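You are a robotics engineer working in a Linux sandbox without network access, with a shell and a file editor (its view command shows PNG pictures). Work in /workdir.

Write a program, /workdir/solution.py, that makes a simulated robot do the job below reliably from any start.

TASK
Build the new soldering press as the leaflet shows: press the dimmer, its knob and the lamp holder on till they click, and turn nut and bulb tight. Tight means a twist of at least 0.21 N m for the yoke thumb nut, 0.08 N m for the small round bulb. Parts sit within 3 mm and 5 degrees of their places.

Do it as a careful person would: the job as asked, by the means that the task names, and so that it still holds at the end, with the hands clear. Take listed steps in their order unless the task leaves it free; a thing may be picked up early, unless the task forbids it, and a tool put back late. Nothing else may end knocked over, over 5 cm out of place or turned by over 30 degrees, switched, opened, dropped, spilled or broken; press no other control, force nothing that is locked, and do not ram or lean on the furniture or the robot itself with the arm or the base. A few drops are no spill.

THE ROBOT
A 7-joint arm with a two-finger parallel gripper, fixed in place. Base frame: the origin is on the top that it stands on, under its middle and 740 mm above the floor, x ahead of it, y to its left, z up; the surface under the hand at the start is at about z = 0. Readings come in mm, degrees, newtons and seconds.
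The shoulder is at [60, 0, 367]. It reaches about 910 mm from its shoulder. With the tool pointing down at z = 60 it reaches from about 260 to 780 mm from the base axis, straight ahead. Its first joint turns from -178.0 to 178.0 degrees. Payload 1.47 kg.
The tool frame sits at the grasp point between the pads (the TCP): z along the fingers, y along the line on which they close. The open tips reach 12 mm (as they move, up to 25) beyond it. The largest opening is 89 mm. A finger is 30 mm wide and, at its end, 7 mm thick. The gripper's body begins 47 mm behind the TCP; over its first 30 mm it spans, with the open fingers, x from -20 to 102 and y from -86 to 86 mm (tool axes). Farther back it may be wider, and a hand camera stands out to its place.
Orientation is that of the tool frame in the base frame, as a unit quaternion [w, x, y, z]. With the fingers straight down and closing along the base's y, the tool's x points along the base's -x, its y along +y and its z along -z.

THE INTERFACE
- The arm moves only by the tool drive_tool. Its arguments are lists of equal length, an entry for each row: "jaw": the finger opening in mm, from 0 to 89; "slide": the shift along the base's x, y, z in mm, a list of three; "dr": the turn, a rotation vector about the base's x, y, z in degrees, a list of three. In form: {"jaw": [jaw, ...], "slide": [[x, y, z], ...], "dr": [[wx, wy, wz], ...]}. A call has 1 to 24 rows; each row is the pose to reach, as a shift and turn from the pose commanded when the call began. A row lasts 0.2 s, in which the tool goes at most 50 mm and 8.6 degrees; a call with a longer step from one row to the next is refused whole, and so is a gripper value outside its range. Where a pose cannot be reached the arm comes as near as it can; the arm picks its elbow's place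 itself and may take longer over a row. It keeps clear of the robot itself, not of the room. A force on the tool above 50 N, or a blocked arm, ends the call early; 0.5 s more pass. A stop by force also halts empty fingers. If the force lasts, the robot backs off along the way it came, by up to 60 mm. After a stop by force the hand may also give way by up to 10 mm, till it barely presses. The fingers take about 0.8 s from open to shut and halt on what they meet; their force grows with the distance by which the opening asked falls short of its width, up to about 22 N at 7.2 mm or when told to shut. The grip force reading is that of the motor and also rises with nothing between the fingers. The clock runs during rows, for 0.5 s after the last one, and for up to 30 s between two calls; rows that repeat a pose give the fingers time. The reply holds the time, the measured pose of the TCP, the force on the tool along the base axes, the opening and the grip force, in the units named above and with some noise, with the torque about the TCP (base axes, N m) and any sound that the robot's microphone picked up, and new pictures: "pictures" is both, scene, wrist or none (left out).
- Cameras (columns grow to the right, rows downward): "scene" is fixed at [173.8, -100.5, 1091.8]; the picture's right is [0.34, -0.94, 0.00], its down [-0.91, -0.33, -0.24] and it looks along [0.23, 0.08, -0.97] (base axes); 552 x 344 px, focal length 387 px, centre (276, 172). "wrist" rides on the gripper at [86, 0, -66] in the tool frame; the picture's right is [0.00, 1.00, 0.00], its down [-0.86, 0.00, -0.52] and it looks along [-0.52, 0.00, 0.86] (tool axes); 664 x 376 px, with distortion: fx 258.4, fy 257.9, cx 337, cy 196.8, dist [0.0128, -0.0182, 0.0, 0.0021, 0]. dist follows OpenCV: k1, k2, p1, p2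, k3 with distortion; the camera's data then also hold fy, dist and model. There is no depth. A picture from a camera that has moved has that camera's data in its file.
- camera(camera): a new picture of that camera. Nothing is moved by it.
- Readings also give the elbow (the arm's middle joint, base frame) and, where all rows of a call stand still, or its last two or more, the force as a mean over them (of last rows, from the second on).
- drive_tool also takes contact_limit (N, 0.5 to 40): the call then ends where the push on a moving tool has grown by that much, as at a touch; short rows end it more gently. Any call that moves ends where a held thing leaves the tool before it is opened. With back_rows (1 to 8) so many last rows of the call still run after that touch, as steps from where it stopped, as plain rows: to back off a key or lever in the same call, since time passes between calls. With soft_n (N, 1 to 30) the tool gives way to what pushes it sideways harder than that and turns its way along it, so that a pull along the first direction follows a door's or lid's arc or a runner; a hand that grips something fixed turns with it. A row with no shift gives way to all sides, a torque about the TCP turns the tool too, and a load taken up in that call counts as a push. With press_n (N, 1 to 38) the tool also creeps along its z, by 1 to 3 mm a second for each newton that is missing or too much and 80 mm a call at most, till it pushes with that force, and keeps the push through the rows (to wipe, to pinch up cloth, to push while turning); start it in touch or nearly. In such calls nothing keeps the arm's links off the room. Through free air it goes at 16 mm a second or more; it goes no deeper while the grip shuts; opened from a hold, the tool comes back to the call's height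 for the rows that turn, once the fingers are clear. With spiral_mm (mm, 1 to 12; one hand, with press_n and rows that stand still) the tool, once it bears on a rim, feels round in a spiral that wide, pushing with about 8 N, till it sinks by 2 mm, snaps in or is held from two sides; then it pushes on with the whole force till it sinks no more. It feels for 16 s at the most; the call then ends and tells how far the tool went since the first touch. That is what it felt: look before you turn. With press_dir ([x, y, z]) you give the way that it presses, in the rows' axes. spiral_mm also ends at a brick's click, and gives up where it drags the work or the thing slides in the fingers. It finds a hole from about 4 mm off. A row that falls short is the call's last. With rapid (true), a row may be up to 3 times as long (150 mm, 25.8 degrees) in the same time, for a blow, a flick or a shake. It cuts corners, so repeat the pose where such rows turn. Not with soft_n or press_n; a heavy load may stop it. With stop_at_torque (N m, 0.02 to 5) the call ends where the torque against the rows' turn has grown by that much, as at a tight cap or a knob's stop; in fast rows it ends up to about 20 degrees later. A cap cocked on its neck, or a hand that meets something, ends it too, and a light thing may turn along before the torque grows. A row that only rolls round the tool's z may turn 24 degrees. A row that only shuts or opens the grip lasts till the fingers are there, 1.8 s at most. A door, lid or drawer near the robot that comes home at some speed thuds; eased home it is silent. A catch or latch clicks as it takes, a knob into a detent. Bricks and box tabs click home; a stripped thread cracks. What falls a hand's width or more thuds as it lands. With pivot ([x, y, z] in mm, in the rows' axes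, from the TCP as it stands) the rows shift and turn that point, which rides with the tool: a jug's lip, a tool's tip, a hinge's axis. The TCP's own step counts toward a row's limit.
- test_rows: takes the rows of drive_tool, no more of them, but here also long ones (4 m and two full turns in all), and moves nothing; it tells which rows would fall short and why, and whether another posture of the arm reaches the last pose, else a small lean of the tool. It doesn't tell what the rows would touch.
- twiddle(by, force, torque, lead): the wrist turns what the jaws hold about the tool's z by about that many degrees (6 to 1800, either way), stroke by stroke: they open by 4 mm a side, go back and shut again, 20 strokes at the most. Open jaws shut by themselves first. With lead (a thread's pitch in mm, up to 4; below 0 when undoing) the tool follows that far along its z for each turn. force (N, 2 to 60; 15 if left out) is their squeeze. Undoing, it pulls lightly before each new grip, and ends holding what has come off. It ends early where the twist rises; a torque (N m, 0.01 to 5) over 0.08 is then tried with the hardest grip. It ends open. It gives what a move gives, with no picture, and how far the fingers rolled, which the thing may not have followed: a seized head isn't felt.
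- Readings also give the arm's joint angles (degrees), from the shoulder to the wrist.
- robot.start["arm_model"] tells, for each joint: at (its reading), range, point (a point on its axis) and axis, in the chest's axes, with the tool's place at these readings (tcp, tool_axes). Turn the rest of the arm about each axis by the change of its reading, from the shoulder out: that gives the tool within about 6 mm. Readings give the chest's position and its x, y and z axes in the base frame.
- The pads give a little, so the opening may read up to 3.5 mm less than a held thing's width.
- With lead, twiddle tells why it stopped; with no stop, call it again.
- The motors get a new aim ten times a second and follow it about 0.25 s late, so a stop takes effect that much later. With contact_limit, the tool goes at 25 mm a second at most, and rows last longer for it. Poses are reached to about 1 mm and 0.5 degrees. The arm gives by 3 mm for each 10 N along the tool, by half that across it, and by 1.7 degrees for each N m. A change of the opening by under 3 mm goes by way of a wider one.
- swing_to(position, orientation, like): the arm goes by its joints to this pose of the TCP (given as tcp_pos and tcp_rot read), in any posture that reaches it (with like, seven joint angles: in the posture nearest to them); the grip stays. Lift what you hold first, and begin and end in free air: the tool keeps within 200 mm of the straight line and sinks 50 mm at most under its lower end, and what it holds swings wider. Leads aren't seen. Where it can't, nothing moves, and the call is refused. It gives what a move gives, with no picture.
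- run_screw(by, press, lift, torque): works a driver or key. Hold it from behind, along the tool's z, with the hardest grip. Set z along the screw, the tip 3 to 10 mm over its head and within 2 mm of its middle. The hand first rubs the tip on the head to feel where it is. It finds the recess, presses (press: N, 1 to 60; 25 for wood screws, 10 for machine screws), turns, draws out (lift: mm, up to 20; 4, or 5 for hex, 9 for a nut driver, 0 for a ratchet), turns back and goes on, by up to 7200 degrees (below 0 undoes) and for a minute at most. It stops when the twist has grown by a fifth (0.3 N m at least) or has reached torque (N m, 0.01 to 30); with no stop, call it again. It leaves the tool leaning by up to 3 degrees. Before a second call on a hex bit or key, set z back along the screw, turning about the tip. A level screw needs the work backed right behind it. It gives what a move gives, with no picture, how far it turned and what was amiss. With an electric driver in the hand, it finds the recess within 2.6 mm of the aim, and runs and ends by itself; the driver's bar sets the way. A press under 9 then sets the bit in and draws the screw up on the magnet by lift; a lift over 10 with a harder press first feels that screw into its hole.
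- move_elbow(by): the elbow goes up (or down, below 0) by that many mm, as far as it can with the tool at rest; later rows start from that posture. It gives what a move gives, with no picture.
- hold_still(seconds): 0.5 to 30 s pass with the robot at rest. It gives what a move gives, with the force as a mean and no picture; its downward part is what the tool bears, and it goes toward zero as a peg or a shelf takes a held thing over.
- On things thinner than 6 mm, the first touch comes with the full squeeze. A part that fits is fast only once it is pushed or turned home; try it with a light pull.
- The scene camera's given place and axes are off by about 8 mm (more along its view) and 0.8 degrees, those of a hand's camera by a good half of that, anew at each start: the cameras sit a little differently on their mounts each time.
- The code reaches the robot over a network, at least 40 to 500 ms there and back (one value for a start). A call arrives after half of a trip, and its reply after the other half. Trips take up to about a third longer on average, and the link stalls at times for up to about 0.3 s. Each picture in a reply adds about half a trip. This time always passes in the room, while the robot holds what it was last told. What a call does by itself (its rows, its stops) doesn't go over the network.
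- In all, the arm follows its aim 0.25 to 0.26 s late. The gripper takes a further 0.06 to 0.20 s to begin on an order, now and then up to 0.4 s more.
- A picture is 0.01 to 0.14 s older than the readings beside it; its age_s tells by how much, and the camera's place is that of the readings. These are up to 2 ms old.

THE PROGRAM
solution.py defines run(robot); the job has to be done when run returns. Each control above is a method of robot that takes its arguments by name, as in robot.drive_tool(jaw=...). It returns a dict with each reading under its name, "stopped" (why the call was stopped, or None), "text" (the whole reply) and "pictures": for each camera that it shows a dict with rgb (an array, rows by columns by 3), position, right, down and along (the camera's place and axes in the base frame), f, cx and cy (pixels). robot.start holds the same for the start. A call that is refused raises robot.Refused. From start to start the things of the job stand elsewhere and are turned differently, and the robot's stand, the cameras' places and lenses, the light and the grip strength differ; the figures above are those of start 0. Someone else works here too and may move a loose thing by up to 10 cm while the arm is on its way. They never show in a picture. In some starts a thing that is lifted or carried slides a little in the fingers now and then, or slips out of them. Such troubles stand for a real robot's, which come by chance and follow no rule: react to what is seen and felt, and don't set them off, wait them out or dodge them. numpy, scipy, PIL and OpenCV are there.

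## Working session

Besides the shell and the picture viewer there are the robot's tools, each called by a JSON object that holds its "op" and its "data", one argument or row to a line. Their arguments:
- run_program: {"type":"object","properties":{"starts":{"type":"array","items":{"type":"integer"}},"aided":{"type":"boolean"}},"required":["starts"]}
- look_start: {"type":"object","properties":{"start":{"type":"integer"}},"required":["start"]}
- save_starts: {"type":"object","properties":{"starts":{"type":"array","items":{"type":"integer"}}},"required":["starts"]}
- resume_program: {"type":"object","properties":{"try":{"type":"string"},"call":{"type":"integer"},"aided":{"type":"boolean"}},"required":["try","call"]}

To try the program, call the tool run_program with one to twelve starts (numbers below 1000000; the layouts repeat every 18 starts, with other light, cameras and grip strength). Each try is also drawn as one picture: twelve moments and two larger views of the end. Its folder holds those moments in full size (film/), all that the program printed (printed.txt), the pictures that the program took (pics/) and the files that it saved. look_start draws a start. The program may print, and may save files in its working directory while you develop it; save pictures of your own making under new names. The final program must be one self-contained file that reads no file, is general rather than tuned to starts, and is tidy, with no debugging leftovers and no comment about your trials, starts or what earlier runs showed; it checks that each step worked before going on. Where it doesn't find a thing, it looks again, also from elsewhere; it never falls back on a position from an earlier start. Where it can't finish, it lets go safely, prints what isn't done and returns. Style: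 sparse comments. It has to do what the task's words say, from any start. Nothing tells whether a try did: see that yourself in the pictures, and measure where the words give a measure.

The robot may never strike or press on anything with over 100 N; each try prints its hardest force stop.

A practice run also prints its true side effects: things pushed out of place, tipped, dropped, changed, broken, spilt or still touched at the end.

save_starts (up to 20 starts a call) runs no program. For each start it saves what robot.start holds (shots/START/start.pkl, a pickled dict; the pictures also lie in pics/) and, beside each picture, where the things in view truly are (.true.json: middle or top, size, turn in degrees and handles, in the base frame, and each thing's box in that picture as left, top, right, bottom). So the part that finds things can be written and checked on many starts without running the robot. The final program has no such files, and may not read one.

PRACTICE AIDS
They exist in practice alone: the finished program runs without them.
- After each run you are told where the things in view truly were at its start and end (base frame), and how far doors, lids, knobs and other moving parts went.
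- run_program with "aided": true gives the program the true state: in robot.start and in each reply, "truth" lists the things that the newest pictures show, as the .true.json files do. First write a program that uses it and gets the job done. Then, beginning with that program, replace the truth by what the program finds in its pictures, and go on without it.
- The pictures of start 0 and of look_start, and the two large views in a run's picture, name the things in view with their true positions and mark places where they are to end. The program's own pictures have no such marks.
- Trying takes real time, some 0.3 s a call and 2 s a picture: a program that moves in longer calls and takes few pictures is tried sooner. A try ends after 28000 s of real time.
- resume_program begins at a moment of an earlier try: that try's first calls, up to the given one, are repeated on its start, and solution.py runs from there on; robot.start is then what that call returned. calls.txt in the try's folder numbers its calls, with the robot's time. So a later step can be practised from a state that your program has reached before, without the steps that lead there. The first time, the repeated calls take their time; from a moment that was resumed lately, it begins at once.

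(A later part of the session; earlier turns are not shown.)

```bash
cd /workdir; cat src/50_arm.py; cat dev/t22.py; cat dev/wrap.py dev/skip.py dev/build.py
```

```text
# ---------------------------------------------------------------- moving

class Trouble(Exception):
    pass


class Dropped(Trouble):
    pass


class Declined(Trouble):
    pass


def tool_pose(reading):
    w, x, y, z = reading['tcp_rot']
    T = shift(reading['tcp_pos'])
    T[:3, :3] = Rotation.from_quat([x, y, z, w]).as_matrix()
    return T


def room_for(T, q, blocks, hand):
    return np.minimum(clearance(placed(T, hand), blocks), clearance(arm_balls(q), blocks))


def spaced(path, step, angle=8.0):
    """Rows along a dense path, none longer than the given step."""
    rows, last = [], path[0]
    for T, after in zip(path[1:], path[2:] + [None]):
        if after is None or np.any(np.array(gap(last, after)) > (step, angle)):
            rows += line(last, T, step, angle)
            last = T
    return rows


class Arm:
    def __init__(self, robot):
        self.robot = robot
        self.reading = robot.start
        self.jaw = 89.0
        self.snaps = self.pops = 0  # snap joints heard to take and to come off
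        self.resume()

    @property
    def tool(self):
        return tool_pose(self.reading)

    @property
    def joints(self):
        return np.array(self.reading['joint angles'])

    @property
    def opening(self):
        return self.reading['opening']

    @property
    def force(self):
        return np.array(self.reading.get('mean force') or self.reading['ft_force'])

    def resume(self):
        """Takes the measured pose for the commanded one; later readings refine that."""
        self.aim, self.readings = shift(-self.give()) @ self.tool, 1

    def give(self):
        """How far the present force pushes the tool from its commanded place."""
        force, z = self.force, self.tool[:3, 2]
        return 0.15 * (force + z * (force @ z)) * (np.linalg.norm(force) > 3)

    def call(self, name, **arguments):
        try:
            reply = getattr(self.robot, name)(**arguments)
        except self.robot.Refused as refusal:
            raise Declined(f'{name} was refused: {refusal}')
        heard = reply.get('heard') or ''
        self.snaps += heard.count('snap')
        self.pops += heard.count('pop')
        if 'tcp_pos' in reply:
            self.reading = reply
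        return reply

    def rows(self, poses, jaw=None, **options):
        """Runs through the poses; tells whether the last one was reached without a stop."""
        self.jaw = self.jaw if jaw is None else float(np.clip(jaw, 0, 89))
        poses = list(poses)
        while poses:
            some, poses = poses[:24], poses[24:]
            self.call('drive_tool', jaw=[self.jaw] * len(some),
                      slide=[(T[:3, 3] - self.aim[:3, 3]).tolist() for T in some],
                      dr=[rotvec(T @ inv(self.aim)).tolist() for T in some], **options)
            stop = self.reading['stopped']
            if stop and 'line' in stop:
                path = sum((line(a, b, 0.1, 0.2) for a, b in zip([self.aim] + some, some)), [self.aim])
                self.aim = min(path, key=lambda T: sum(gap(T, self.tool)))
            elif stop and 'measured' in stop:
                self.aim = self.tool
            elif stop or 'press_n' in options or 'soft_n' in options:
                self.resume()
            else:
                self.aim = some[-1]
            if stop:
                return False
        if not options and np.linalg.norm(self.force) < 2.5 and gap(self.aim, self.tool)[0] < 8:
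            self.readings = min(self.readings + 1, 4)
            self.aim = blend(self.aim, self.tool, 1 / self.readings)
        return True

    def straight(self, goal, step=30.0, **options):
        return self.rows(line(self.aim, goal, step, 8), **options)

    def raise_by(self, height, **options):
        return self.straight(shift(height * Z) @ self.aim, **options)

    def touch(self, goal, limit, step=5.0):
        """Goes straight to the goal unless something is met; tells whether it got there."""
        return self.rows(line(self.aim, goal, step, 2), contact_limit=limit)

    def settle(self, goal, tolerance, point=(0, 0, 0)):
        """Nudges the tool till this point of it is over its goal. The arm lands differently at each height."""
        for rise in (0, 0.5, -0.5, 1, 0.25, 1.4, -0.25, 0.75, -0.8, 1.2, 0):
            miss = apply(goal, point) - apply(self.tool, point)
            if np.hypot(*miss[:2]) < tolerance and abs(miss[2]) < 1.8:
                break
            if not self.rows([shift(miss * (0.5, 0.5, 1) + rise * Z) @ self.aim], contact_limit=5):
                break

    def set_jaw(self, jaw):
        self.rows([self.aim], jaw)

    def swing(self, T, q):
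        x, y, z, w = Rotation.from_matrix(T[:3, :3]).as_quat()
        self.call('swing_to', position=T[:3, 3].tolist(), orientation=[w, x, y, z], like=q.tolist())
        self.resume()
        return not self.reading['stopped']

    def route(self, goal, q_goal, blocks, hand):
        """Up, across by the joints and down again, as low as is clear of the blocks."""
        start, q_start = self.aim, self.joints
        spare = room_for([start, goal], [q_start, q_goal], blocks, hand) - 2.5
        lowest = min(start[2, 3], goal[2, 3])

        def legs(T, q, height):
            rise = max(0, height - T[2, 3])
            inward = unit((SHOULDER - T[:3, 3]) * [1, 1, 0])
            ways = [(-T[:3, 2], 0), (2 * Z + inward, 0), (2 * Z - inward, 0), (Z, 20), (Z + inward, 0), (Z, 40)]
            for way, lean in [(Z, 0)] + ways * int(rise > 0):
                leaning = about(T[:3, 3], turn(np.cross(Z, inward), lean)) @ T
                leg = [T] + line(T, shift(unit(way) * rise / max(unit(way)[2], 0.5)) @ leaning, 12)
                q_leg, room = solve(leg, q)
                if room.min() > min(room[0], 0) - 1.5:
                    yield leg, q_leg, room_for(leg, q_leg, blocks, hand)

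        def wanted(path, ends, most):
            run = np.cumsum([0] + [np.dot(gap(a, b), (1, 2)) for a, b in zip(path, path[1:])])
            ways = np.array([run, run[-1] - run])
            return np.minimum(ends[:, None] + 0.08 * np.maximum(ways - 80, 0), most).min(0)

        for (least, most), rise in product(((11, 18), (3, 9)), (0, 40, 80, 120, 160, 200, 250, 300, 360, 430)):
            ends = np.minimum(spare, least)
            ups = [leg for leg in legs(start, q_start, lowest + rise) if leg[2].min() > ends[0]]
            downs = [leg for leg in legs(goal, q_goal, lowest + rise) if leg[2].min() > ends[1]]
            for (up, q_up, room_up), (down, q_down, room_down) in product(ups[:2], downs[:2]):
                n = int(np.abs(q_down[-1] - q_up[-1]).max() / 1.5 + gap(up[-1], down[-1])[0] / 25) + 2
                q_mid = np.linspace(q_up[-1], q_down[-1], n)
                across = [up[-1]] + list(chain(q_mid[1:-1])[2]) + [down[-1]]
                room = np.concatenate([room_up, room_for(across, q_mid, blocks, hand), room_down[::-1]])
                if np.all(room >= wanted(up + across + down[::-1], ends, most)):
                    return up, across, q_mid, down[::-1]
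        raise Trouble('no clear way')

    def travel(self, goal, q_goal, blocks, hand):
        for _ in range(3):
            up, across, q_mid, down = self.route(goal, q_goal, blocks, hand)
            if np.abs(q_mid[-1] - q_mid[0]).max() < 22:
                done = self.rows(spaced(up, 35) + spaced(across, 40) + spaced(down, 35))
            else:
                done = gap(up[0], up[-1])[0] < 1 or self.rows(spaced(up, 35))
                halts = swings(across)
                for first, last in zip([0] + halts, halts):
                    try:
                        done = done and self.swing(across[last], q_mid[last])
                    except Declined:
                        done = self.rows(spaced([self.aim] + across[first + 1:last + 1], 40))
                done = done and self.rows(spaced([self.aim] + down, 35))
            if not done:
                raise Trouble(f'stopped on the way: {self.reading["stopped"]}')
            distance, angle = gap(self.tool, goal)
            if distance < 5 and angle < 2:
                return
            self.resume()
        raise Trouble('the arm falls short')


def swings(path):
    """Where to halt along a path by the joints, so that each piece is nearly straight and does not sag."""
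    p = np.array(path)[:, :3, 3]
    bulge = np.linalg.norm(p - np.linspace(p[0], p[-1], len(p)), axis=1).max()
    if len(p) < 5 or (bulge < 120 and p[:, 2].min() > min(p[0, 2], p[-1, 2]) - 30):
        return [len(p) - 1]
    half = len(p) // 2
    return swings(path[:half + 1]) + [half + k for k in swings(path[half:])]
exec(open('dev/lib.py').read())
k,name=5,'nut'
for noise in ((0,0),(1.5,0),(-1.5,1),(0,-2),(-2,-1)):
  w=Planner(FakeRobot); m,g,P=pickle.load(open('v/world%s.pkl'%k,'rb'))
  for n,t in w.things.items():
    if P[n] is not None: t.put(t.levelled(P[n]) if n in w.parts else P[n])
  for st in list(STEPS.values())[:14]: w.parts[st.part].put(w.seat(st),w.things[st.parent])
  w.zones=neighbours(w.base.pose); p=w.parts[name]; L=inv(w.leaflet.pose); p.pose=shift(*noise,0)@p.pose
  for i in range(4):
    try: t=time.time(); print(w.plan(STEPS['nut'])[1] is None,'planned'); break
    except Trouble as e: print(e)
    try: t=time.time(); T,way=w.plan_drag(p)
    except Trouble as e: print(e); break
    print('%.1fs'%(time.time()-t),L[:3,:3]@way,(L@T)[:3,2],(L@T)[:3,0],solve(T)[1], clearance(placed(T,hand_balls(0)),w.obstacles(p)),clearance(arm_balls(solve(T)[0]),w.obstacles(p)))
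    p.pose=shift(way)@p.pose


# ---- dev logging
import pickle as _pickle, time as _time, traceback as _tb, os as _os
np.set_printoptions(precision=1, suppress=True, linewidth=250)
_L = None
_marks = []
RESUME = None
def note(*a):
    def f(x):
        if isinstance(x, (float, np.floating)): return '%.1f' % x
        if isinstance(x, tuple): return '(' + ' '.join(f(y) for y in x) + ')'
        if isinstance(x, np.ndarray): return '[' + ' '.join('%.1f' % y for y in x.ravel()) + ']'
        return str(x)
    print('%d/%.0fs' % (len(_L.log) - 1, _L.t), *[f(x) for x in a])
def keep(kind, **kw):
    _marks.append(dict(kind=kind, call=len(_L.log) - 1, **kw))
def _state(b):
    return dict(pairs=list(b.lens.pairs[:40]), drift=b.lens.drift, mount=b.lens.mount, gain=b.lens.gain, zones=b.zones, aim=b.aim, jaw=b.jaw, done=set(b.done), width=b.width, snaps=b.snaps, pops=b.pops, lost={n: p.lost_at for n, p in b.parts.items()},
                held=b.held and b.held.name, grasp=b.grasp,
                things={n: (t.parent and t.parent.name, t.local) for n, t in b.things.items()})
class _Guard(BaseException): pass
STEP_LIMIT, RUN_LIMIT = 900, 3000
_t0 = [None, None]
def checkpoint(b, name):
    if _t0[1] != name: _t0[:] = _L.t, name
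    note('=====', name); keep('state', name=name, state=_state(b)); _dump()
def _dump():
    _pickle.dump(_marks, open('marks.pkl', 'wb'))
def restore(b):
    global _B
    _B = b
    if RESUME is None: return False
    s = _pickle.loads(RESUME)
    b.lens.mount, b.lens.gain, b.zones, b.aim, b.jaw, b.done, b.width, b.grasp = (s[k] for k in ('mount', 'gain', 'zones', 'aim', 'jaw', 'done', 'width', 'grasp'))
    b.lens.pairs, b.lens.drift = s['pairs'], s['drift']
    b.held = b.things.get(s['held']); b.done = set(b.done); b.snaps, b.pops = s['snaps'], s['pops']
    for n, p in s.get('lost', {}).items(): b.parts[n].lost_at = p
    for n, (p, T) in s['things'].items(): b.things[n].parent, b.things[n].local = b.things.get(p), T
    return True
class _Logger:
    def __init__(s, robot):
        s._r = robot; s.Refused = robot.Refused; s.start = robot.start; s.log = [('start', {}, s._slim(robot.start))]; s.t = s.t0 = robot.start.get('t', 0)
    def _slim(s, r):
        r = dict(r)
        if r.get('pictures'):
            r['pictures'] = {k: dict(p, rgb=cv2.imencode('.png', p['rgb'])[1]) for k, p in r['pictures'].items()}
        return r
    def __getattr__(s, name):
        def f(**kw):
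            if _t0[0] is not None and (s.t - _t0[0] > STEP_LIMIT or s.t - s.t0 > RUN_LIMIT): raise _Guard('TIME GUARD')
            try: r = getattr(s._r, name)(**kw)
            except s.Refused as e:
                s.log.append((name, kw, str(e))); raise
            s.t = r.get('t', s.t)
            s.log.append((name, kw, s._slim(r)))
            if r.get('heard'): note('HEARD', r['heard'], 'in', name)
            if r.get('stopped') and 'changed by as much' not in r['stopped']: note('STOP', r['stopped'][:90])
            if name == 'camera': keep('picture', state=_state(_B))
            return r
        return f
_run = run
def run(robot):
    global _L
    L = _L = _Logger(robot); t = _time.time(); c = _time.process_time()
    import sys, io
    out, sys.stdout = sys.stdout, open('notes.txt', 'w', buffering=1)
    try: _run(L)
    except (Exception, _Guard): print(_tb.format_exc())
    finally:
        sys.stdout.close(); sys.stdout = out
        _dump(); _pickle.dump(L.log, open('log.pkl', 'wb')); print('wall %.0f cpu %.0f calls %d' % (_time.time() - t, _time.process_time() - c, len(L.log)))
        print(open('notes.txt').read()[-100:])
SKIP = globals().get("SKIP", [])
def _build(self):
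    for name, step in STEPS.items():
        if name in SKIP or name in self.done: continue
        for attempt in range(3):
            checkpoint(self, name)
            try:
                self.assemble(step); break
            except Trouble as trouble:
                print(f'TROUBLE {name}: {trouble}')
                with suppress(Trouble): self.recover(trouble)
            except _Guard:
                if _L.t - _L.t0 > RUN_LIMIT: raise
                print('TROUBLE step time guard', name); _t0[0] = _L.t
                with suppress(Trouble):
                    if self.held: self.put_aside()
                    else: self.set_jaw(self.width + SLACK); self.back_off()
                self.snaps = self.pops + 3
                break
    self.review()
Builder.build = _build
"""build.py [final] | [resume RUN START STEP] [extra dev file ...]"""
import sys,glob,pickle,re,ast
args=sys.argv[1:]; files=sorted(glob.glob('/workdir/src/*.py')); tail=''
if args[:1]==['resume']:
    marks=pickle.load(open('/workdir/runs/%03d_start%s/marks.pkl'%(int(args[1]),args[2]),'rb'))
    m=[m for m in marks if (m['kind']=='state' and m['name']==args[3]) or str(m['call'])==args[3]][0]
    tail='RESUME = %r\n'%pickle.dumps(m['state']); print('resume at call',m['call']); args=args[4:]
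final='final' in args
extra=[f'/workdir/dev/{a}.py' for a in args if a!='final']+([] if final else ['/workdir/dev/wrap.py'])
text='\n\n\n'.join(open(f).read().strip('\n') for f in files+extra)+'\n'+tail
if final:
    text=''.join(l for l in text.splitlines(True) if not l.lstrip().startswith(('note(','checkpoint(','keep('))).replace('restore(builder) or ','')
open('/workdir/solution.py','w').write(text); compile(text,'solution.py','exec'); print(len(text.splitlines()),'lines')
```

```bash
cd /workdir; cat src/55_watch.py
```

```text
# ---------------------------------------------------------------- looking

TABLE = block((-2000, 2000), (-2000, 2000), (-100, 0))
UNSEEN = block((-2000, 2000), (-2000, 2000), (0, 280))
FOUND = 0.6
FINE = (3, 1.5, 0.8, 0.6)


def yellow_spots(view, count=3):
    xs, ys = np.arange(0, 900, 4.0), np.arange(-700, 700, 4.0)
    grid = np.stack(np.broadcast_arrays(xs, ys[:, None], PLATE), -1)
    pixels = view.project(grid)
    r, g, b = np.moveaxis(view.sample(view.rgb, pixels).astype(np.float32) + 4, 2, 0)
    yellow = cv2.blur(np.clip(np.log(g * g / (r * b)), 0, 0.8) * (r > g) * (g > 50) * view.inside(pixels), (35, 35))
    for _ in range(count):
        j, i = np.unravel_index(yellow.argmax(), yellow.shape)
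        yield grid[j, i] * (1, 1, 0)
        cv2.circle(yellow, (int(i), int(j)), 40, 0, -1)


def neighbours(base):
    """Keep-out zones round the work place: the wall, the other kits and their leaflets."""
    zones = [block((-1200, 1200), (460, 600), (0, 1500)), block((-1200, -350), (-110, 240), (0, 50)),
             block((490, 900), (-45, 115), (0, 60))]
    for x in ((-900, -370), (385, 900)):
        zones += moved(shift(0, 248, 0) @ turn(X, 61.6), [block(x, (0, 310), (-90, 0))])
    return moved(base, zones)


class Watcher(Arm):
    """Knows where things are."""

    def __init__(self, robot):
        super().__init__(robot)
        self.lens = Lens()
        self.parts = kit()
        self.base, self.stand = Thing('base', base_shape()), Thing('stand', stand_shape())
        self.rack, self.leaflet = Thing('rack', rack_shape()), Thing('leaflet', leaflet_shape())
        self.things = {thing.name: thing for thing in
                       [self.base, self.stand, self.rack, self.leaflet] + list(self.parts.values())}
        self.zones = [UNSEEN]
        self.held = self.grasp = None
        self.width = 0.0

    def call(self, name, **arguments):
        reply = super().call(name, **arguments)
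        if self.held and (self.opening < self.width - 7 or 'left the tool' in (reply['stopped'] or '')):
            part, self.held = self.held, None
            self.forget(part)
            part.lost_at, part.ghost = self.tool[:3, 3], []
            self.resume()
            raise Dropped(f'the {part.name} slipped out of the fingers')
        return reply

    def forget(self, part):
        for rider in self.parts.values():
            if rider.parent is part:
                rider.put(rider.pose)
        part.put(None)

    def seat(self, step):
        return self.things[step.parent].pose @ step.seat

    def screens(self, *without):
        return ROBOT + [b for thing in self.things.values() if thing not in without for b in thing.blocks]

    def obstacles(self, *without):
        ghosts = [b for part in self.parts.values() if part.local is None for b in part.ghost]
        return [TABLE] + self.zones + ghosts + self.screens(self.held, *without)

    def hand(self):
        spheres = hand_balls(self.opening)
        if self.held:
            spheres = np.vstack([spheres, placed(inv(self.grasp), self.held.shape.balls)[0]])
        return spheres

    def go(self, T, q=None):
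        self.travel(T, solve(T)[0][0] if q is None else q, self.obstacles(), self.hand())

    def snap(self):
        if self.held:
            self.held.put(self.tool @ inv(self.grasp))
        picture = self.call('camera', camera='wrist')['pictures']['wrist']
        self.lens.compare(picture['position'], self.tool)
        return View(picture, self.lens, self.tool, self.opening)

    def look(self, point, distance, lean=0.0, earlier=(), subject=None, size=15.0):
        """A picture of the point, if any place allows it, from another side than the earlier pictures."""
        sights = [-Z] + [np.sin(np.radians(a)) * compass(b) - np.cos(np.radians(a)) * Z
                         for a in (12, 24, 36, 48, 60) for b in range(0, 360, 30)]
        marks = point + size * np.array([(0, 0, 0.3), (1, 0, 0), (-1, 0, 0), (0, 1, 0), (0, -1, 0)])
        screens, tools, costs = self.screens(subject, self.held), [], []
        for sight, far in product(sights, (1, 1.2, 1.5)):
            cost = (abs(angle_between(sight, -Z) - lean) / 15 + 4 * (far - 1)
                    + 6 * hidden(marks, point - sight * distance * far, screens).mean()
                    + sum(max(0, 50 - angle_between(sight, point - view.eye)) / 10 for view in earlier))
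            for roll in (0, 35, -35, 70, -70):
                tools.append(camera_pose(point, sight, distance * far, roll))
                costs.append(cost + abs(roll) / 70)
        order = [i for i in np.argsort(costs) if tools[i][2, 2] < -0.25]
        for some in np.array_split(order, 4):
            T = np.array(tools)[some]
            q, room = solve(T)
            fine = (room > 5) & (room_for(T, q, self.obstacles(), self.hand()) > 14)
            effort = np.array(costs)[some] + np.abs(q - self.joints).max(1) / 60
            for i in [i for i in np.argsort(effort) if fine[i]][:3]:
                try:
                    self.go(T[i], q[i])
                except Trouble:
                    if self.reading['stopped']:
                        raise
                    continue
                return [self.snap()]
        return []

    def find_base(self):
        self.raise_by(max(0, 420 - self.aim[2, 3]))
        for spot in yellow_spots(View(self.robot.start['pictures']['scene'], Lens())):
            views = []
            for lean in (0, 20):
                views += self.look(spot, 450, lean, views)
                if views:
                    chart = Chart(views, shift(spot), (200, 200), 2.5)
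                    score, T = chart.search(self.base.shape, np.eye(4), range(0, 360, 3))[0]
                    if score > 0.5:
                        self.base.pose = T
                        return views
        raise Trouble('the base is not to be seen')

    def overview(self, lean=0):
        spots = ((-230, -150), (-230, 130), (30, 150), (290, 250), (290, -60), (30, -190))
        return sum((self.look(apply(self.base.pose, (x, y, 0)), 440, lean, subject=self.base) for x, y in spots), [])

    def calibrate(self, views, widths):
        known = [thing for thing in (self.base, self.stand, self.rack) if thing.local is not None]
        poses, _ = calibrate([(thing.shape, thing.pose) for thing in known], views, self.lens, widths)
        for thing, T in zip(known, poses):
            thing.pose = shift(0, 0, -T[2, 3]) @ T
        seen = np.vstack([view.colours(self.base.shape, self.base.pose)[0] for view in views])
        self.lens.gain = (self.lens.gain * YELLOW / np.median(seen, 0)).astype(np.float32)

    def find_furniture(self, thing, views, middle, half, yaws, rise=4.0, shape=None):
        shape = shape or thing.shape
        chart = Chart(views, self.base.pose @ shift(*middle, 0), half, 3.0 if rise < 5 else 5.0, ROBOT, rise)
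        fits = [fit(shape, T, views, (8, 8, 0.01, 0.01, 0.01, 3), self.screens(thing, *self.parts.values()))
                for _, T in chart.search(shape, np.eye(4), yaws, 3, 25)]
        best = max(fits, key=lambda f: f.support)
        if best.support > 0.33:
            thing.pose = best.pose
        return best.support > 0.33

    def find_stand(self, views):
        loaded = stand_shape()
        for name, place in STAND_PLACES.items():
            if 'rod' not in name and self.parts[name].parent in (None, self.stand):
                loaded.add(self.parts[name].shape, shift(place))
        return self.find_furniture(self.stand, views, (-230, 50), (250, 290), range(-45, 46, 3), shape=loaded)

    def survey(self):
        views = self.find_base()
        for lean in (0, 18):
            views += self.overview(lean)
            self.calibrate(views, (8, 6, 4, 3, 2, 1))
            self.find_furniture(self.rack, views, (250, 60), (250, 300), range(0, 360, 3))
            if (self.find_furniture(self.leaflet, views, (0, 330), (400, 330), np.arange(-21, 22, 1.5), 268 / 12)
                    and self.find_stand(views)):
                break
        else:
            raise Trouble('the stand or the leaflet is not to be seen')
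        for name, place in STAND_PLACES.items():
            self.parts[name].put(self.stand.pose @ shift(place), self.stand)
        self.calibrate(views, (2, 1))
        self.find_parts([part for part in self.parts.values() if part.local is None], views)
        self.zones = neighbours(self.base.pose)
        close = []
        for lean in (35, 35, 10):
            close += self.look(apply(self.base.pose, (0, -20, 35)), 200, lean, close, self.base)
        self.calibrate(views + close, (3, 2, 1, 0.7, 0.7))
        return views + close

    def find_again(self, thing):
        """Looks for the base, the stand or the rack round its last place."""
        views = []
        for lean in (0, 22):
            views += self.look(thing.pose[:3, 3], 450, lean, views, thing)
        if thing is self.stand:
            return self.find_stand(views)
        middle = apply(inv(self.base.pose), thing.pose[:3, 3])[:2]
        return self.find_furniture(thing, views, middle, (260, 260), range(0, 360, 3))

    def refit(self, thing, views):
        """Follows small shifts of a thing; tells whether the pictures leave no doubt that it has stayed."""
        slack = (1.5, 1.5, 0.1, 0.05, 0.05, 0.5) if thing is self.base else (0.5, 0.5, 0.3, 0.3, 0.3, 1)
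        found = fit(thing.shape, thing.pose, views, slack, self.screens(thing), pivot=thing.pose[:3, 3], widths=FINE)
        note('refit', thing.name, '%.2f n %d' % (found.support, found.count), (inv(thing.pose) @ found.pose)[:3, 3], rotvec(inv(thing.pose) @ found.pose))
        if found.support > 0.3 and found.count > 25:
            thing.pose = found.pose
        return found.support > 0.3 or found.count < 100

    def haunts(self, part):
        """Holes, pegs and seats that may hold the part, with the heights at which it can rest there."""
        step, found = STEPS[part.name], []
        if part.name in STAND_PLACES:
            depth = {'iron': 100, 'rod': 32}.get(part.name.split()[-1], 12)
            found.append((self.stand.pose @ shift(STAND_PLACES[part.name]), [depth, 0]))
        if part.name in RACK_PLACES and self.rack.local is not None:
            found += [(self.rack.pose @ turn(Z, yaw) @ shift(RACK_PLACES[part.name]), [25, 0]) for yaw in (0, 180)]
        if step.parent == 'base' or self.things[step.parent].parent not in (None, self.stand):
            found.append((self.seat(step), step.rims + [0]))
        return found

    def sunk(self, part, T):
        """How far the part, at this pose, has to go up to be out of such a place."""
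        depths = [heights[0] - H[2, 3] for place, heights in self.haunts(part) for H in [inv(place) @ T]
                  if np.hypot(*H[:2, 3]) < 6 and H[2, 3] > -6 and H[2, 2] > 0.975]
        return max([0] + depths)

    def judge(self, part, T, views, slack=(4, 4, 2, 3, 3, 8), widths=FINE):
        """The part fitted from this start, with a score for how well edges and colours agree."""
        screens = self.screens(part)
        found = fit(part.shape, T, views, slack, screens, widths=widths)
        likely = found.support * min(1, found.count / 50) + 0.5 * colour_match(part.shape, found.pose, views, screens)
        found.score = likely / part.shape.cover
        if not self.sunk(part, found.pose):
            overlap = -clearance(placed(found.pose, part.shape.balls), screens + [TABLE])[0]
            found.score -= 0.05 * np.clip(overlap - 3, 0, 10)
        return found

    def find_parts(self, parts, views, middle=None, half=(400, 400), fallen=False):
        """Searches the views for the parts; those that are not there are forgotten."""
        area = self.base.pose.copy()
        area[:3, 3] = apply(area, (50, 40, 0)) if middle is None else middle * (1, 1, 0)
        tall = ROBOT + self.leaflet.blocks + self.base.blocks[-2:]
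        chart = Chart(views, area, half, 2.0 if max(half) > 200 else 1.5, tall)
        starts = {}
        for part in parts:
            step = np.degrees(12 / np.linalg.norm(np.diff(part.shape.bounds, axis=0)))
            rests = part.rests if fallen or part.name in RACK_PLACES else part.rests[:1]
            hits = [hit for rest in rests for floor in (0, PLATE, 30)[:3 if fallen else 1]
                    for hit in chart.search(part.shape, shift(floor * Z) @ rest, part.yaws(rest, step), 3)]
            starts[part] = [T for _, T in sorted(hits, key=lambda hit: -hit[0])[:12 if fallen else 7]]
            if fallen or part.name in RACK_PLACES:
                starts[part] += [T @ shift(h * Z) for T, heights in self.haunts(part) for h in heights]
            self.forget(part)
        for _ in range(min(2, len(parts))):
            for part in parts:
                best = max((self.judge(part, T, views) for T in starts[part]), key=lambda f: f.score)
                part.put(best.pose if best.score > FOUND else None)
                part.score = best.score
        note('found', *['%s %.2f' % (p.name, p.score) for p in parts])

    def look_at(self, part, lean, earlier):
        size = np.diff(part.shape.bounds, axis=0)[0]
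        return self.look(part.middle, 150 + 0.7 * size.max(), lean, earlier, part, size.min() / 2)

    def close_up(self, part):
        """Two near pictures of the part, which is fitted anew if it is there."""
        views = []
        for lean in (40, 40) if part.middle[2] > 80 else (15, 35):
            views += self.look_at(part, lean, views)
        starts = [part.pose] + [shift(6 * d) @ part.pose for d in (X, -X, Y, -Y)]
        best = max((self.judge(part, T, views) for T in starts), key=lambda f: f.score)
        note('close', part.name, len(views), 'score %.2f support %.2f n %d' % (best.score, best.support, best.count), gap(best.pose, part.pose), best.pose[2, 2:])
        if best.score < FOUND:
            return None
        part.pose = part.levelled(best.pose)
        if part.ends and part.pose[2, 2] < 0.9:
            self.tell_ends_apart(part, views)
        return views

    def tell_ends_apart(self, part, views):
        for end in part.ends:
            views = views + self.look(apply(part.pose, end.middle), 140, 10, subject=part, size=8)

        def support(T):
            return sum(max(fit(end, T @ shift(d * Z), views, (0.5, 0.5, 2, 0.1, 0.1, 0.1), self.screens(part), T,
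                               widths=FINE[1:]).support for d in range(-8, 9, 4)) for end in part.ends)

        note('ends', len(views), support(part.pose) * 10, support(part.pose @ about(part.shape.middle, turn(X, 180))) * 10)
        part.pose = max(part.pose, part.pose @ about(part.shape.middle, turn(X, 180)), key=support)

    def locate(self, part):
        """Finds the part: where it was last seen, then round that place, then all over the bench."""
        for attempt in range(6):
            if part.local is not None:
                views = self.close_up(part)
                if not views and part.parent is self.stand and self.find_again(self.stand):
                    views = self.close_up(part)
                if views:
                    return views
                part.lost_at, part.ghost = part.middle, moved(np.eye(4), part.blocks, 25)
                self.forget(part)
            if part.lost_at is not None and attempt < 2:
                views = []
                for lean in (0, 25, 25):
                    views += self.look(part.lost_at * (1, 1, 0), 360, lean, views)
                self.find_parts([part], views, part.lost_at, (170, 170), fallen=True)
            else:
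                self.find_parts([part], self.overview(14 * (attempt % 3)), fallen=True)
            part.lost_at = None
        raise Trouble(f'the {part.name} is not to be seen')
```

```bash
cd /workdir; cat src/30_parts.py src/40_kinematics.py
```

```text
# ---------------------------------------------------------------- the kit

YELLOW, STEEL, ALLOY, BRASS = (210, 170, 90), (100, 98, 95), (190, 188, 180), (165, 132, 50)
BRICK, RED, ORANGE, BROWN = (159, 84, 59), (188, 58, 50), (225, 143, 40), (85, 58, 48)
CREAM, WHITE, GREEN, PINE = (225, 214, 193), (226, 219, 206), (85, 154, 97), (215, 165, 107)
BLUED = (50, 54, 68)
PLATE = 20.4


class Thing:
    """Something on the bench. Its place is kept in the frame of what carries it."""

    def __init__(self, name, shape):
        self.name, self.shape = name, shape
        self.parent = self.local = None

    @property
    def pose(self):
        return self.local if self.parent is None else self.parent.pose @ self.local

    @pose.setter
    def pose(self, T):
        self.put(T, self.parent)

    def put(self, T, parent=None):
        self.parent, self.local = parent, T if parent is None else inv(parent.pose) @ T

    @property
    def middle(self):
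        return apply(self.pose, self.shape.middle)

    @property
    def blocks(self):
        return [] if self.local is None else moved(self.pose, self.shape.blocks)


class Part(Thing):
    """turns: how many ways round it looks the same, 0 if it is round. lies: the tilts it can come to rest in.

    grips: closing axis, width, middle and half size of the faces that the pads may touch.
    ends: the shapes of its ends, if these look alike from afar.
    """

    def __init__(self, name, shape, turns, lies, grips, ends=()):
        super().__init__(name, shape)
        self.turns, self.grips, self.ends = turns, grips, ends
        self.spins = np.array([turn(Z, a) for a in range(0, 360, 360 // (turns or 24))])
        self.rests = [self.resting(axis, angle) for axis, angle in [(X, 0)] + lies]
        self.score, self.lost_at, self.ghost = 0.0, None, []

    def resting(self, axis, angle):
        T = turn(axis, angle)
        heights = list(apply(T, self.shape.creases[:, :3])[:, 2]) + [T[2, 2] * z - r for r, z, _ in self.shape.domes]
        return shift(*-apply(T, self.shape.middle)[:2], -min(heights)) @ T

    def levelled(self, T):
        """The pose without the slight tilt of a fit; a round part that lies has its x level."""
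        z = T[:3, 2]
        if z[2] > 0.995 and self.shape.bounds[1, 2] < 100:
            return about(apply(T, self.shape.middle), swing_onto(z, Z)) @ T
        if not self.turns and abs(z[2]) < 0.995:
            x = unit(np.cross(Z, z))
            return frame(x, np.cross(z, x), z, T[:3, 3])
        return T

    def yaws(self, rest, step):
        upright = abs(rest[2, 2]) > 0.999
        return [0] if upright and not self.turns else np.arange(0, 360 / (self.turns if upright else 1), step)


def base_shape():
    s = Shape(3).box((-110, 110), (-75, 75), (0, PLATE), foot=False).paint(YELLOW)
    for x in (-42, 42):
        s.lathe([(16.7, PLATE), (16.7, 23.5), (10.6, 23.5), (10.6, 56)], x, 12).bore(5.7, (20, 56), x, 12, [1])
    for x, y, a, b, top in ((0, -36, 20.5, 15.5, 27.5), (-80, -34, 15.5, 27.5, 26.3)):
        corners = np.array([(-1, -1), (1, -1), (1, 1), (-1, 1)])
        s.prism(corners * (a + 3, b + 3) + (x, y), (PLATE, top)).prism(corners[::-1] * (a, b) + (x, y), (PLATE, top))
        for k in (-1, 1):
            s.blocks += [block(sorted((x + k * a, x + k * (a + 3))), (y - b - 3, y + b + 3), (20, top)),
                         block((x - a, x + a), sorted((y + k * b, y + k * (b + 3))), (20, top))]
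    s.lathe([(18.6, PLATE), (18.6, 31.6)], 82.2, -35.8).bore(8.4, (20, 31.6), 82.2, -35.8, [1])
    return s.box((-24.7, 24.7), (43.3, 70.7), (PLATE, 200)).lathe([(3.8, 200), (3.8, 230)], 0, 57)


def stand_shape():
    return Shape(3).box((-52, 52), (-130, 130), (0, 30)).lathe([(12, 30), (12, 130)], 0, 100)


def rack_shape():
    return Shape(3).box((-27, 27), (-100, 100), (0, 28)).ring(12.3, 28, 0, -70).ring(8.3, 28).ring(13.3, 28, 0, 70)


def leaflet_shape():
    s, normal = Shape(6), unit((0, -268, 145))
    corners = np.array([(-210.5, 0, 0), (210.5, 0, 0), (210.5, 145, 268), (-210.5, 145, 268)])
    for a, b in zip(corners, np.roll(corners, -1, 0)):
        s.edge(a, b, normal, normal)
    s.blocks = (moved(turn(X, 61.6), [block((-210, 210), (2, 305), (-8, -0.5))])
                + moved(shift(0, 192, 0) @ turn(X, 105), [block((-210, 210), (0, 230), (0, 40))])
                + [block((-210, 210), (8, 192), (0, 3))])
    return s


def kit():
    anvil = Shape(2).box((-19.6, 19.6), (-14.6, 14.6), (0, 30)).paint(STEEL)
    nest = Shape(2).box((-20, -6.5), (-13, 13), (0, 12)).box((6.5, 20), (-13, 13), (0, 12))
    nest.blocks.append(block((-20, 20), (-13, 13), (0, 9.7)))
    carriage = Shape(3).tee(58, 14, 22, -70, 34).bore(12.3, (0, 34), 0, -48).paint(PINE)
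    yoke = Shape(3).tee(56, 13, 16, 60, 12).bore(4.6, (0, 12), 0, 45).paint(ALLOY)
    for k in (-1, 1):
        anvil.lathe([(2.5, 30), (2.5, 36), (1.3, 38)], 14 * k)
        nest.bore(2.8, (0, 12), 14 * k).paint(BRICK)
        nest.edge((-6.5, 13 * k, 9.7), (6.5, 13 * k, 9.7), k * Y, Z)
        nest.edge((-6.5, 13 * k, 0), (6.5, 13 * k, 0), k * Y, -Z)
        carriage.bore(6.3, (0, 34), 42 * k)
        yoke.bore(4.5, (0, 12), 42 * k)
    dimmer = Shape(2).box((-15, 15), (-27, 27), (0, 20)).paint(CREAM)
    dimmer.box((-10.7, 10.7), (14.5, 24.6), (20, 27.7)).paint(GREEN).lathe([(3, 20), (3, 32)], 0, -11)
    knob = Shape(2).lathe([(11, 0), (11, 16.6), (9.4, 18)]).bore(3.2, (0, 12), ends=[0]).paint(RED)
    holder = Shape(2).lathe([(7, 0), (7, 10.4)]).paint(BRASS)
    holder.lathe([(17.5, 10.4), (17.5, 42)]).bore(13.4, (20, 42), ends=[1]).paint(BROWN)
    bulb = Shape(2).lathe([(10, 0), (12.5, 6), (12.5, 19), (14.6, 21), (16.2, 26), (17.4, 32), (19.5, 38)], rims=[1])
    bulb.dome(22.3, 51.3, 38).paint(WHITE)
    rod = Shape(3).lathe([(6, 0), (6, 180), (4, 180), (4, 193), (2, 197)])
    rod_ends = [Shape(1).lathe([(4.6, 0), (6, 1.4), (6, 17)], rims=[1]),
                Shape(1).lathe([(4, 180), (4, 193), (2, 197)], rims=[3]).ring(6, 180, one=(1, 0))]
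    spacer = Shape(2).lathe([(10.4, 0), (10.4, 26)]).bore(6.5, (0, 26)).paint(WHITE)
    spring = Shape(2, 0.75).lathe([(8.6, 1.2), (8.6, 39.2)]).paint(BLUED)
    nut = Shape(2).lathe([(8, 0), (8, 5), (14.8, 5), (14.8, 16)]).bore(4.4, (0, 16)).paint(BRASS)
    guard = Shape(2).lathe([(11.7, 0), (11.7, 21), (20, 21), (20, 32)]).bore(8.5, (0, 32)).paint(ORANGE)
    iron = Shape(3).lathe([(8, 0), (8, 94), (13, 94), (13, 155), (10.5, 194), (6.5, 194), (6.5, 204)])

    def barrel(width, low, high):
        return [(X, width, (0, 0, (low + high) / 2), (0, 0, (high - low) / 2))]

    def brick(x, y, z):
        return [(X, x, (0, 0, z / 2), (0, y / 2, z / 2)), (Y, y, (0, 0, z / 2), (x / 2, 0, z / 2))]

    def tee(stem, bar, middle, reach, z):
        return [(X, stem, (0, middle, z / 2), (0, reach, z / 2))] + [
            (Y, bar, (x, 0, z / 2), (16, 0, z / 2)) for x in (-40, 40)]

    side, over = (X, 90), (X, 180)
    parts = [Part('anvil', anvil, 2, [side, (Y, 90), (X, 152)], brick(40, 30, 30)),
             Part('nest', nest, 2, [side, (Y, 90), over], brick(40, 26, 12)),
             Part('dimmer', dimmer, 1, [(Y, 90), (Y, -90), side, (X, -90), (Y, 146), (Y, -146)], brick(30, 54, 20)),
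             Part('knob', knob, 0, [side, over], barrel(22, 0, 16.6)),
             Part('holder', holder, 0, [side, over, (X, 45)], barrel(36, 11, 42)),
             Part('bulb', bulb, 0, [(X, 78)], barrel(44.6, 51.3, 51.3)),
             Part('carriage', carriage, 1, [(X, -90)], tee(44, 28, -42, 27, 34)),
             Part('yoke', yoke, 1, [side], tee(32, 26, 37, 23, 12)),
             Part('nut', nut, 0, [side], barrel(29.8, 5, 16)),
             Part('guard', guard, 0, [(X, 69), side, over], barrel(40, 21, 32)),
             Part('iron', iron, 0, [side], barrel(26, 100, 160))]
    for k in ('left', 'right'):
        parts += [Part(k + ' rod', rod, 0, [side], barrel(12, 90, 180), rod_ends),
                  Part(k + ' spacer', spacer, 0, [side], barrel(20.8, 0, 26)),
                  Part(k + ' spring', spring, 0, [side], barrel(19, 0, 40))]
    return {part.name: part for part in parts}


STAND_PLACES = {'left rod': (-28, 25, 4), 'right rod': (28, 25, 4), 'left spring': (-28, -40, 30),
                'right spring': (28, -40, 30), 'left spacer': (-28, -100, 30), 'right spacer': (28, -100, 30),
                'iron': (0, 100, 36)}
RACK_PLACES = {'guard': (0, -70, 8), 'holder': (0, 0, 17.6), 'bulb': (0, 70, 8)}


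Thread = namedtuple('Thread', 'pitch torque')


class Step:
    """The part's seat on what carries it; the heights over it of the rims on the way, and those for letting go.

    play: how far off its hole the part may be and still go in.
    """

    def __init__(self, part, parent, seat, rims, release=(0, 2.5), play=0.7, click=False, slides=False, thread=None):
        self.part, self.parent, self.seat, self.rims, self.play = part, parent, shift(seat), rims, play
        self.release, self.click, self.slides, self.thread = np.array(release), click, slides, thread


STEPS = {step.part: step for step in [
    Step('anvil', 'base', (0, -36, PLATE), [7]),
    Step('nest', 'anvil', (0, 0, 30), [8]),
    Step('dimmer', 'base', (-80, -34, PLATE), [6], click=True),
    Step('knob', 'dimmer', (0, -11, 20), [12], (5, 7.5), click=True),
    Step('holder', 'base', (82.2, -35.8, 21.2), [10.4], click=True),
    Step('bulb', 'holder', (0, 0, 21), [21], (12, 17), 1.8, thread=Thread(3.6, 0.1)),
    Step('left rod', 'base', (-42, 12, PLATE), [35.6]),
    Step('right rod', 'base', (42, 12, PLATE), [35.6]),
    Step('left spacer', 'left rod', (0, 0, 35.6), [161.4, 144.4], slides=True),
    Step('right spacer', 'right rod', (0, 0, 35.6), [161.4, 144.4], slides=True),
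    Step('left spring', 'left rod', (0, 0, 61.6), [135.4, 118.4], slides=True),
    Step('right spring', 'right rod', (0, 0, 61.6), [135.4, 118.4], slides=True),
    Step('carriage', 'base', (0, 12, 122), [95.4, 78.4]),
    Step('yoke', 'base', (0, 12, 200), [30, 17.4]),
    Step('nut', 'base', (0, 57, 212), [18], (6, 9), thread=Thread(1.25, 0.28)),
    Step('guard', 'carriage', (0, -48, 13), [21]),
    Step('iron', 'guard', (0, 0, -62), [94])]}
# ---------------------------------------------------------------- the arm's shape

SHOULDER = np.array([60.0, 0, 367])
LINKS = {2: (52.5, 0, 293), 3: (-77.5, 0, 342.5), 5: (-76, 0, 246.8)}
JOINT_LOW = np.array([-170, -110, -170, 32, -170, -88, -168.0])
JOINT_HIGH = np.array([170, 112, 170, 176, 170, 170, 168.0])
ROBOT = [block((-140, 140), (-132, 220), (66, 102)), post(115, (0, 70)), post(70, (100, 430), 60, 0),
         post(45, (100, 1400), -102, 170)]
CAMERA = frame(Y, unit([-0.856, 0, -0.517]), unit([-0.517, 0, 0.856]), (86.4, 0, -66.2))


def chain(q):
    """Joint frames, joint places and tool poses for rows of joint angles."""
    q = np.radians(np.atleast_2d(q))
    n = len(q)
    R, p = np.tile(np.eye(3), (n, 1, 1)), np.tile(SHOULDER, (n, 1))
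    frames, places = [], []
    for i in range(7):
        a, b = (2, 0) if i % 2 else (0, 1)
        c, s = np.cos(q[:, i, None]), np.sin(q[:, i, None])
        R, old = R.copy(), R
        R[:, :, a] = c * old[:, :, a] + s * old[:, :, b]
        R[:, :, b] = c * old[:, :, b] - s * old[:, :, a]
        frames.append(R)
        places.append(p)
        if i in LINKS:
            p = p + R @ np.array(LINKS[i], float)
    tool = np.tile(np.eye(4), (n, 1, 1))
    tool[:, :3, :3], tool[:, :3, 3] = R * [-1, -1, 1], p
    return frames, places, tool


def first_guess(T):
    z = T[:, :3, 2]
    w = T[:, :3, 3] - 246.8 * z - SHOULDER
    out = unit(w * [1, 1, 0])
    side = np.cross(Z, out)
    x6 = unit(np.cross(side, z))
    w = w + 76 * x6
    a, b = 297.7, 351.2
    d = np.clip(np.linalg.norm(w, axis=1), 100, 640)
    bend = np.arccos((d * d - a * a - b * b) / (2 * a * b))
    lean = np.arctan2((w * out).sum(1), w[:, 2]) - np.arctan2(b * np.sin(bend), a + b * np.cos(bend))
    q = np.zeros((len(T), 7))
    q[:, 0] = np.degrees(np.arctan2(out[:, 1], out[:, 0]))
    q[:, 1] = np.degrees(lean) - 10.2
    q[:, 3] = np.degrees(bend) + 22.9
    q[:, 5] = np.degrees(np.arctan2((z * out).sum(1), z[:, 2])) % 360 - q[:, 1] - q[:, 3]
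    x7 = -T[:, :3, 0]
    q[:, 6] = np.degrees(np.arctan2((x7 * np.cross(z, x6)).sum(1), (x7 * x6).sum(1)))
    return q


def solve(T, seed=None, rounds=16):
    """Joint angles with the elbow up for each pose, and how much room is left to the joints' limits."""
    T = np.asarray(T).reshape(-1, 4, 4)
    q = first_guess(T) if seed is None else np.broadcast_to(seed, (len(T), 7)).copy()
    for k in range(rounds + 1):
        frames, places, tool = chain(q)
        e = np.hstack([(T[:, :3, 3] - tool[:, :3, 3]) / 300,
                       0.5 * np.cross(tool[:, :3, :3], T[:, :3, :3], axis=1).sum(2)])
        if k == rounds:
            break
        axes = np.stack([R[:, :, 1 if i % 2 else 2] for i, R in enumerate(frames)], 1)
        arms = tool[:, None, :3, 3] - np.stack(places, 1)
        J = np.concatenate([np.cross(axes, arms) / 300, axes], 2)
        pull = -np.radians(q) * [0, 0, 0.4, 0, 0.12, 0, 0] * (k < rounds - 4)
        rest = e - np.einsum('nij,ni->nj', J, pull)
        step = pull + (J @ np.linalg.solve(J.transpose(0, 2, 1) @ J + 4e-4 * np.eye(6), rest[..., None]))[..., 0]
        q = q + np.degrees(step) / np.maximum(1, np.abs(step).max(1, keepdims=True) / 0.4)
    room = np.minimum(q - JOINT_LOW, JOINT_HIGH - q).min(1)
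    facing = (tool[:, :3, :3] * T[:, :3, :3]).sum((1, 2)) > 2.9
    return q, np.where((np.abs(e).max(1) < 0.004) & facing, room, -99.0)


def tip_reach(opening):
    return np.interp(opening, [0, 10, 20, 35, 50, 70, 89], [24.8, 25.3, 25.3, 24.7, 22.9, 18.8, 12.4])


def balls(xs, ys, zs, r):
    return [(x, y, z, r) for x in xs for y in ys for z in zs]


def hand_balls(opening):
    """Spheres that fill the fingers and the hand, in tool axes."""
    y, z = opening / 2, tip_reach(opening)
    finger = (balls((-12, -6, 0, 6, 12), [y + 3.5], (z - 3.2, z - 9, z - 15), 3.7)
              + balls((-15, 15), (y + 1, y + 6), [z - 0.5], 0.5)
              + balls((-10, 0, 10), [y + 6.5], (z - 22, z - 30, z - 38), 7)
              + balls((-7, 7), [y + 13], [z - 50], 11)
              + balls((-4, 4), [y + 21], [z - 67], 13)
              + balls([0], [np.interp(opening, [0, 89], [43, 74])], [np.interp(opening, [0, 89], [-58, -80])], 14))
    finger = np.array(finger)
    body = (balls((-10, 10), (-36, -18, 0, 18, 36), [-61], 15)
            + balls([0], (-24, 0, 24), [-84], 28) + balls([0], (-18, 18), [-115], 34)
            + balls([0], [0], (-150, -180), 46) + balls([0], (-42, 42), [-172], 14)
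            + balls([-44], (-8, 8), (-95, -112, -130), 15)
            + [(90, 0, -78, 23), (66, 0, -104, 11), (48, 0, -118, 12)])
    return np.vstack([finger, finger * [1, -1, 1, 1], body])


def arm_balls(q):
    """Spheres along the forearm and the wrist, for rows of joint angles."""
    frames, places, _ = chain(q)
    spots = [(3, (0, 0, 0), 62), (3, (-60, 0, 50), 56), (3, (-77, 0, 110), 52), (3, (-77, 0, 160), 52),
             (4, (0, 0, -130), 58), (4, (0, 0, -70), 66), (4, (0, 45, 0), 46), (4, (0, -45, 0), 46),
             (5, (0, 0, 0), 50), (5, (-76, 0, 0), 50), (5, (-76, 0, 45), 46), (5, (-38, 0, 20), 48)]
    return np.stack([np.column_stack([places[j] + frames[j] @ np.array(p, float), np.full(len(places[j]), r)])
                     for j, p, r in spots], 1)


def placed(T, spheres):
    """The spheres as seen from outside, for each of the poses."""
    T = np.asarray(T).reshape(-1, 4, 4)
    centres = spheres[:, :3] @ T[:, :3, :3].transpose(0, 2, 1) + T[:, None, :3, 3]
    return np.concatenate([centres, np.broadcast_to(spheres[:, 3:], centres.shape[:2] + (1,))], 2)


def clearance(spheres, blocks):
    """Least distance of each set of spheres from the blocks: (pose, half sizes, round or not)."""
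    best = np.full(len(spheres), 60.0)
    if not len(spheres):
        return best
    flat = spheres.reshape(-1, 4).astype(np.float32)
    owner = np.repeat(np.arange(len(spheres)), spheres.shape[1])
    low, high = (flat[:, :3] - flat[:, 3:] - 25).T.copy(), (flat[:, :3] + flat[:, 3:] + 25).T.copy()
    for T, half, is_round in blocks:
        span = np.abs(T[:3, :3]) @ half
        a, b = T[:3, 3] - span, T[:3, 3] + span
        near = np.flatnonzero((low[2] < b[2]) & (low[0] < b[0]) & (high[0] > a[0])
                              & (low[1] < b[1]) & (high[1] > a[1]))
        if not len(near):
            continue
        d = np.abs((flat[near, :3] - T[:3, 3]) @ T[:3, :3])
        d = np.column_stack([np.hypot(d[:, 0], d[:, 1]), d[:, 2]]) - half[1:] if is_round else d - half
        dist = np.linalg.norm(np.maximum(d, 0), axis=1) + np.minimum(d.max(1), 0) - flat[near, 3]
        np.minimum.at(best, owner[near], dist)
    return best


def camera_pose(target, direction, distance, roll=0.0):
    """Tool pose whose camera sees the target in the middle; at roll 0 the picture's top is away from the robot."""
    along = unit(direction)
    out = unit((np.asarray(target) - SHOULDER) * [1, 1, 0])
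    right = unit(np.cross(along, apply(turn(Z, roll), out)))
    return frame(right, np.cross(along, right), along, target - distance * along) @ inv(CAMERA)
```

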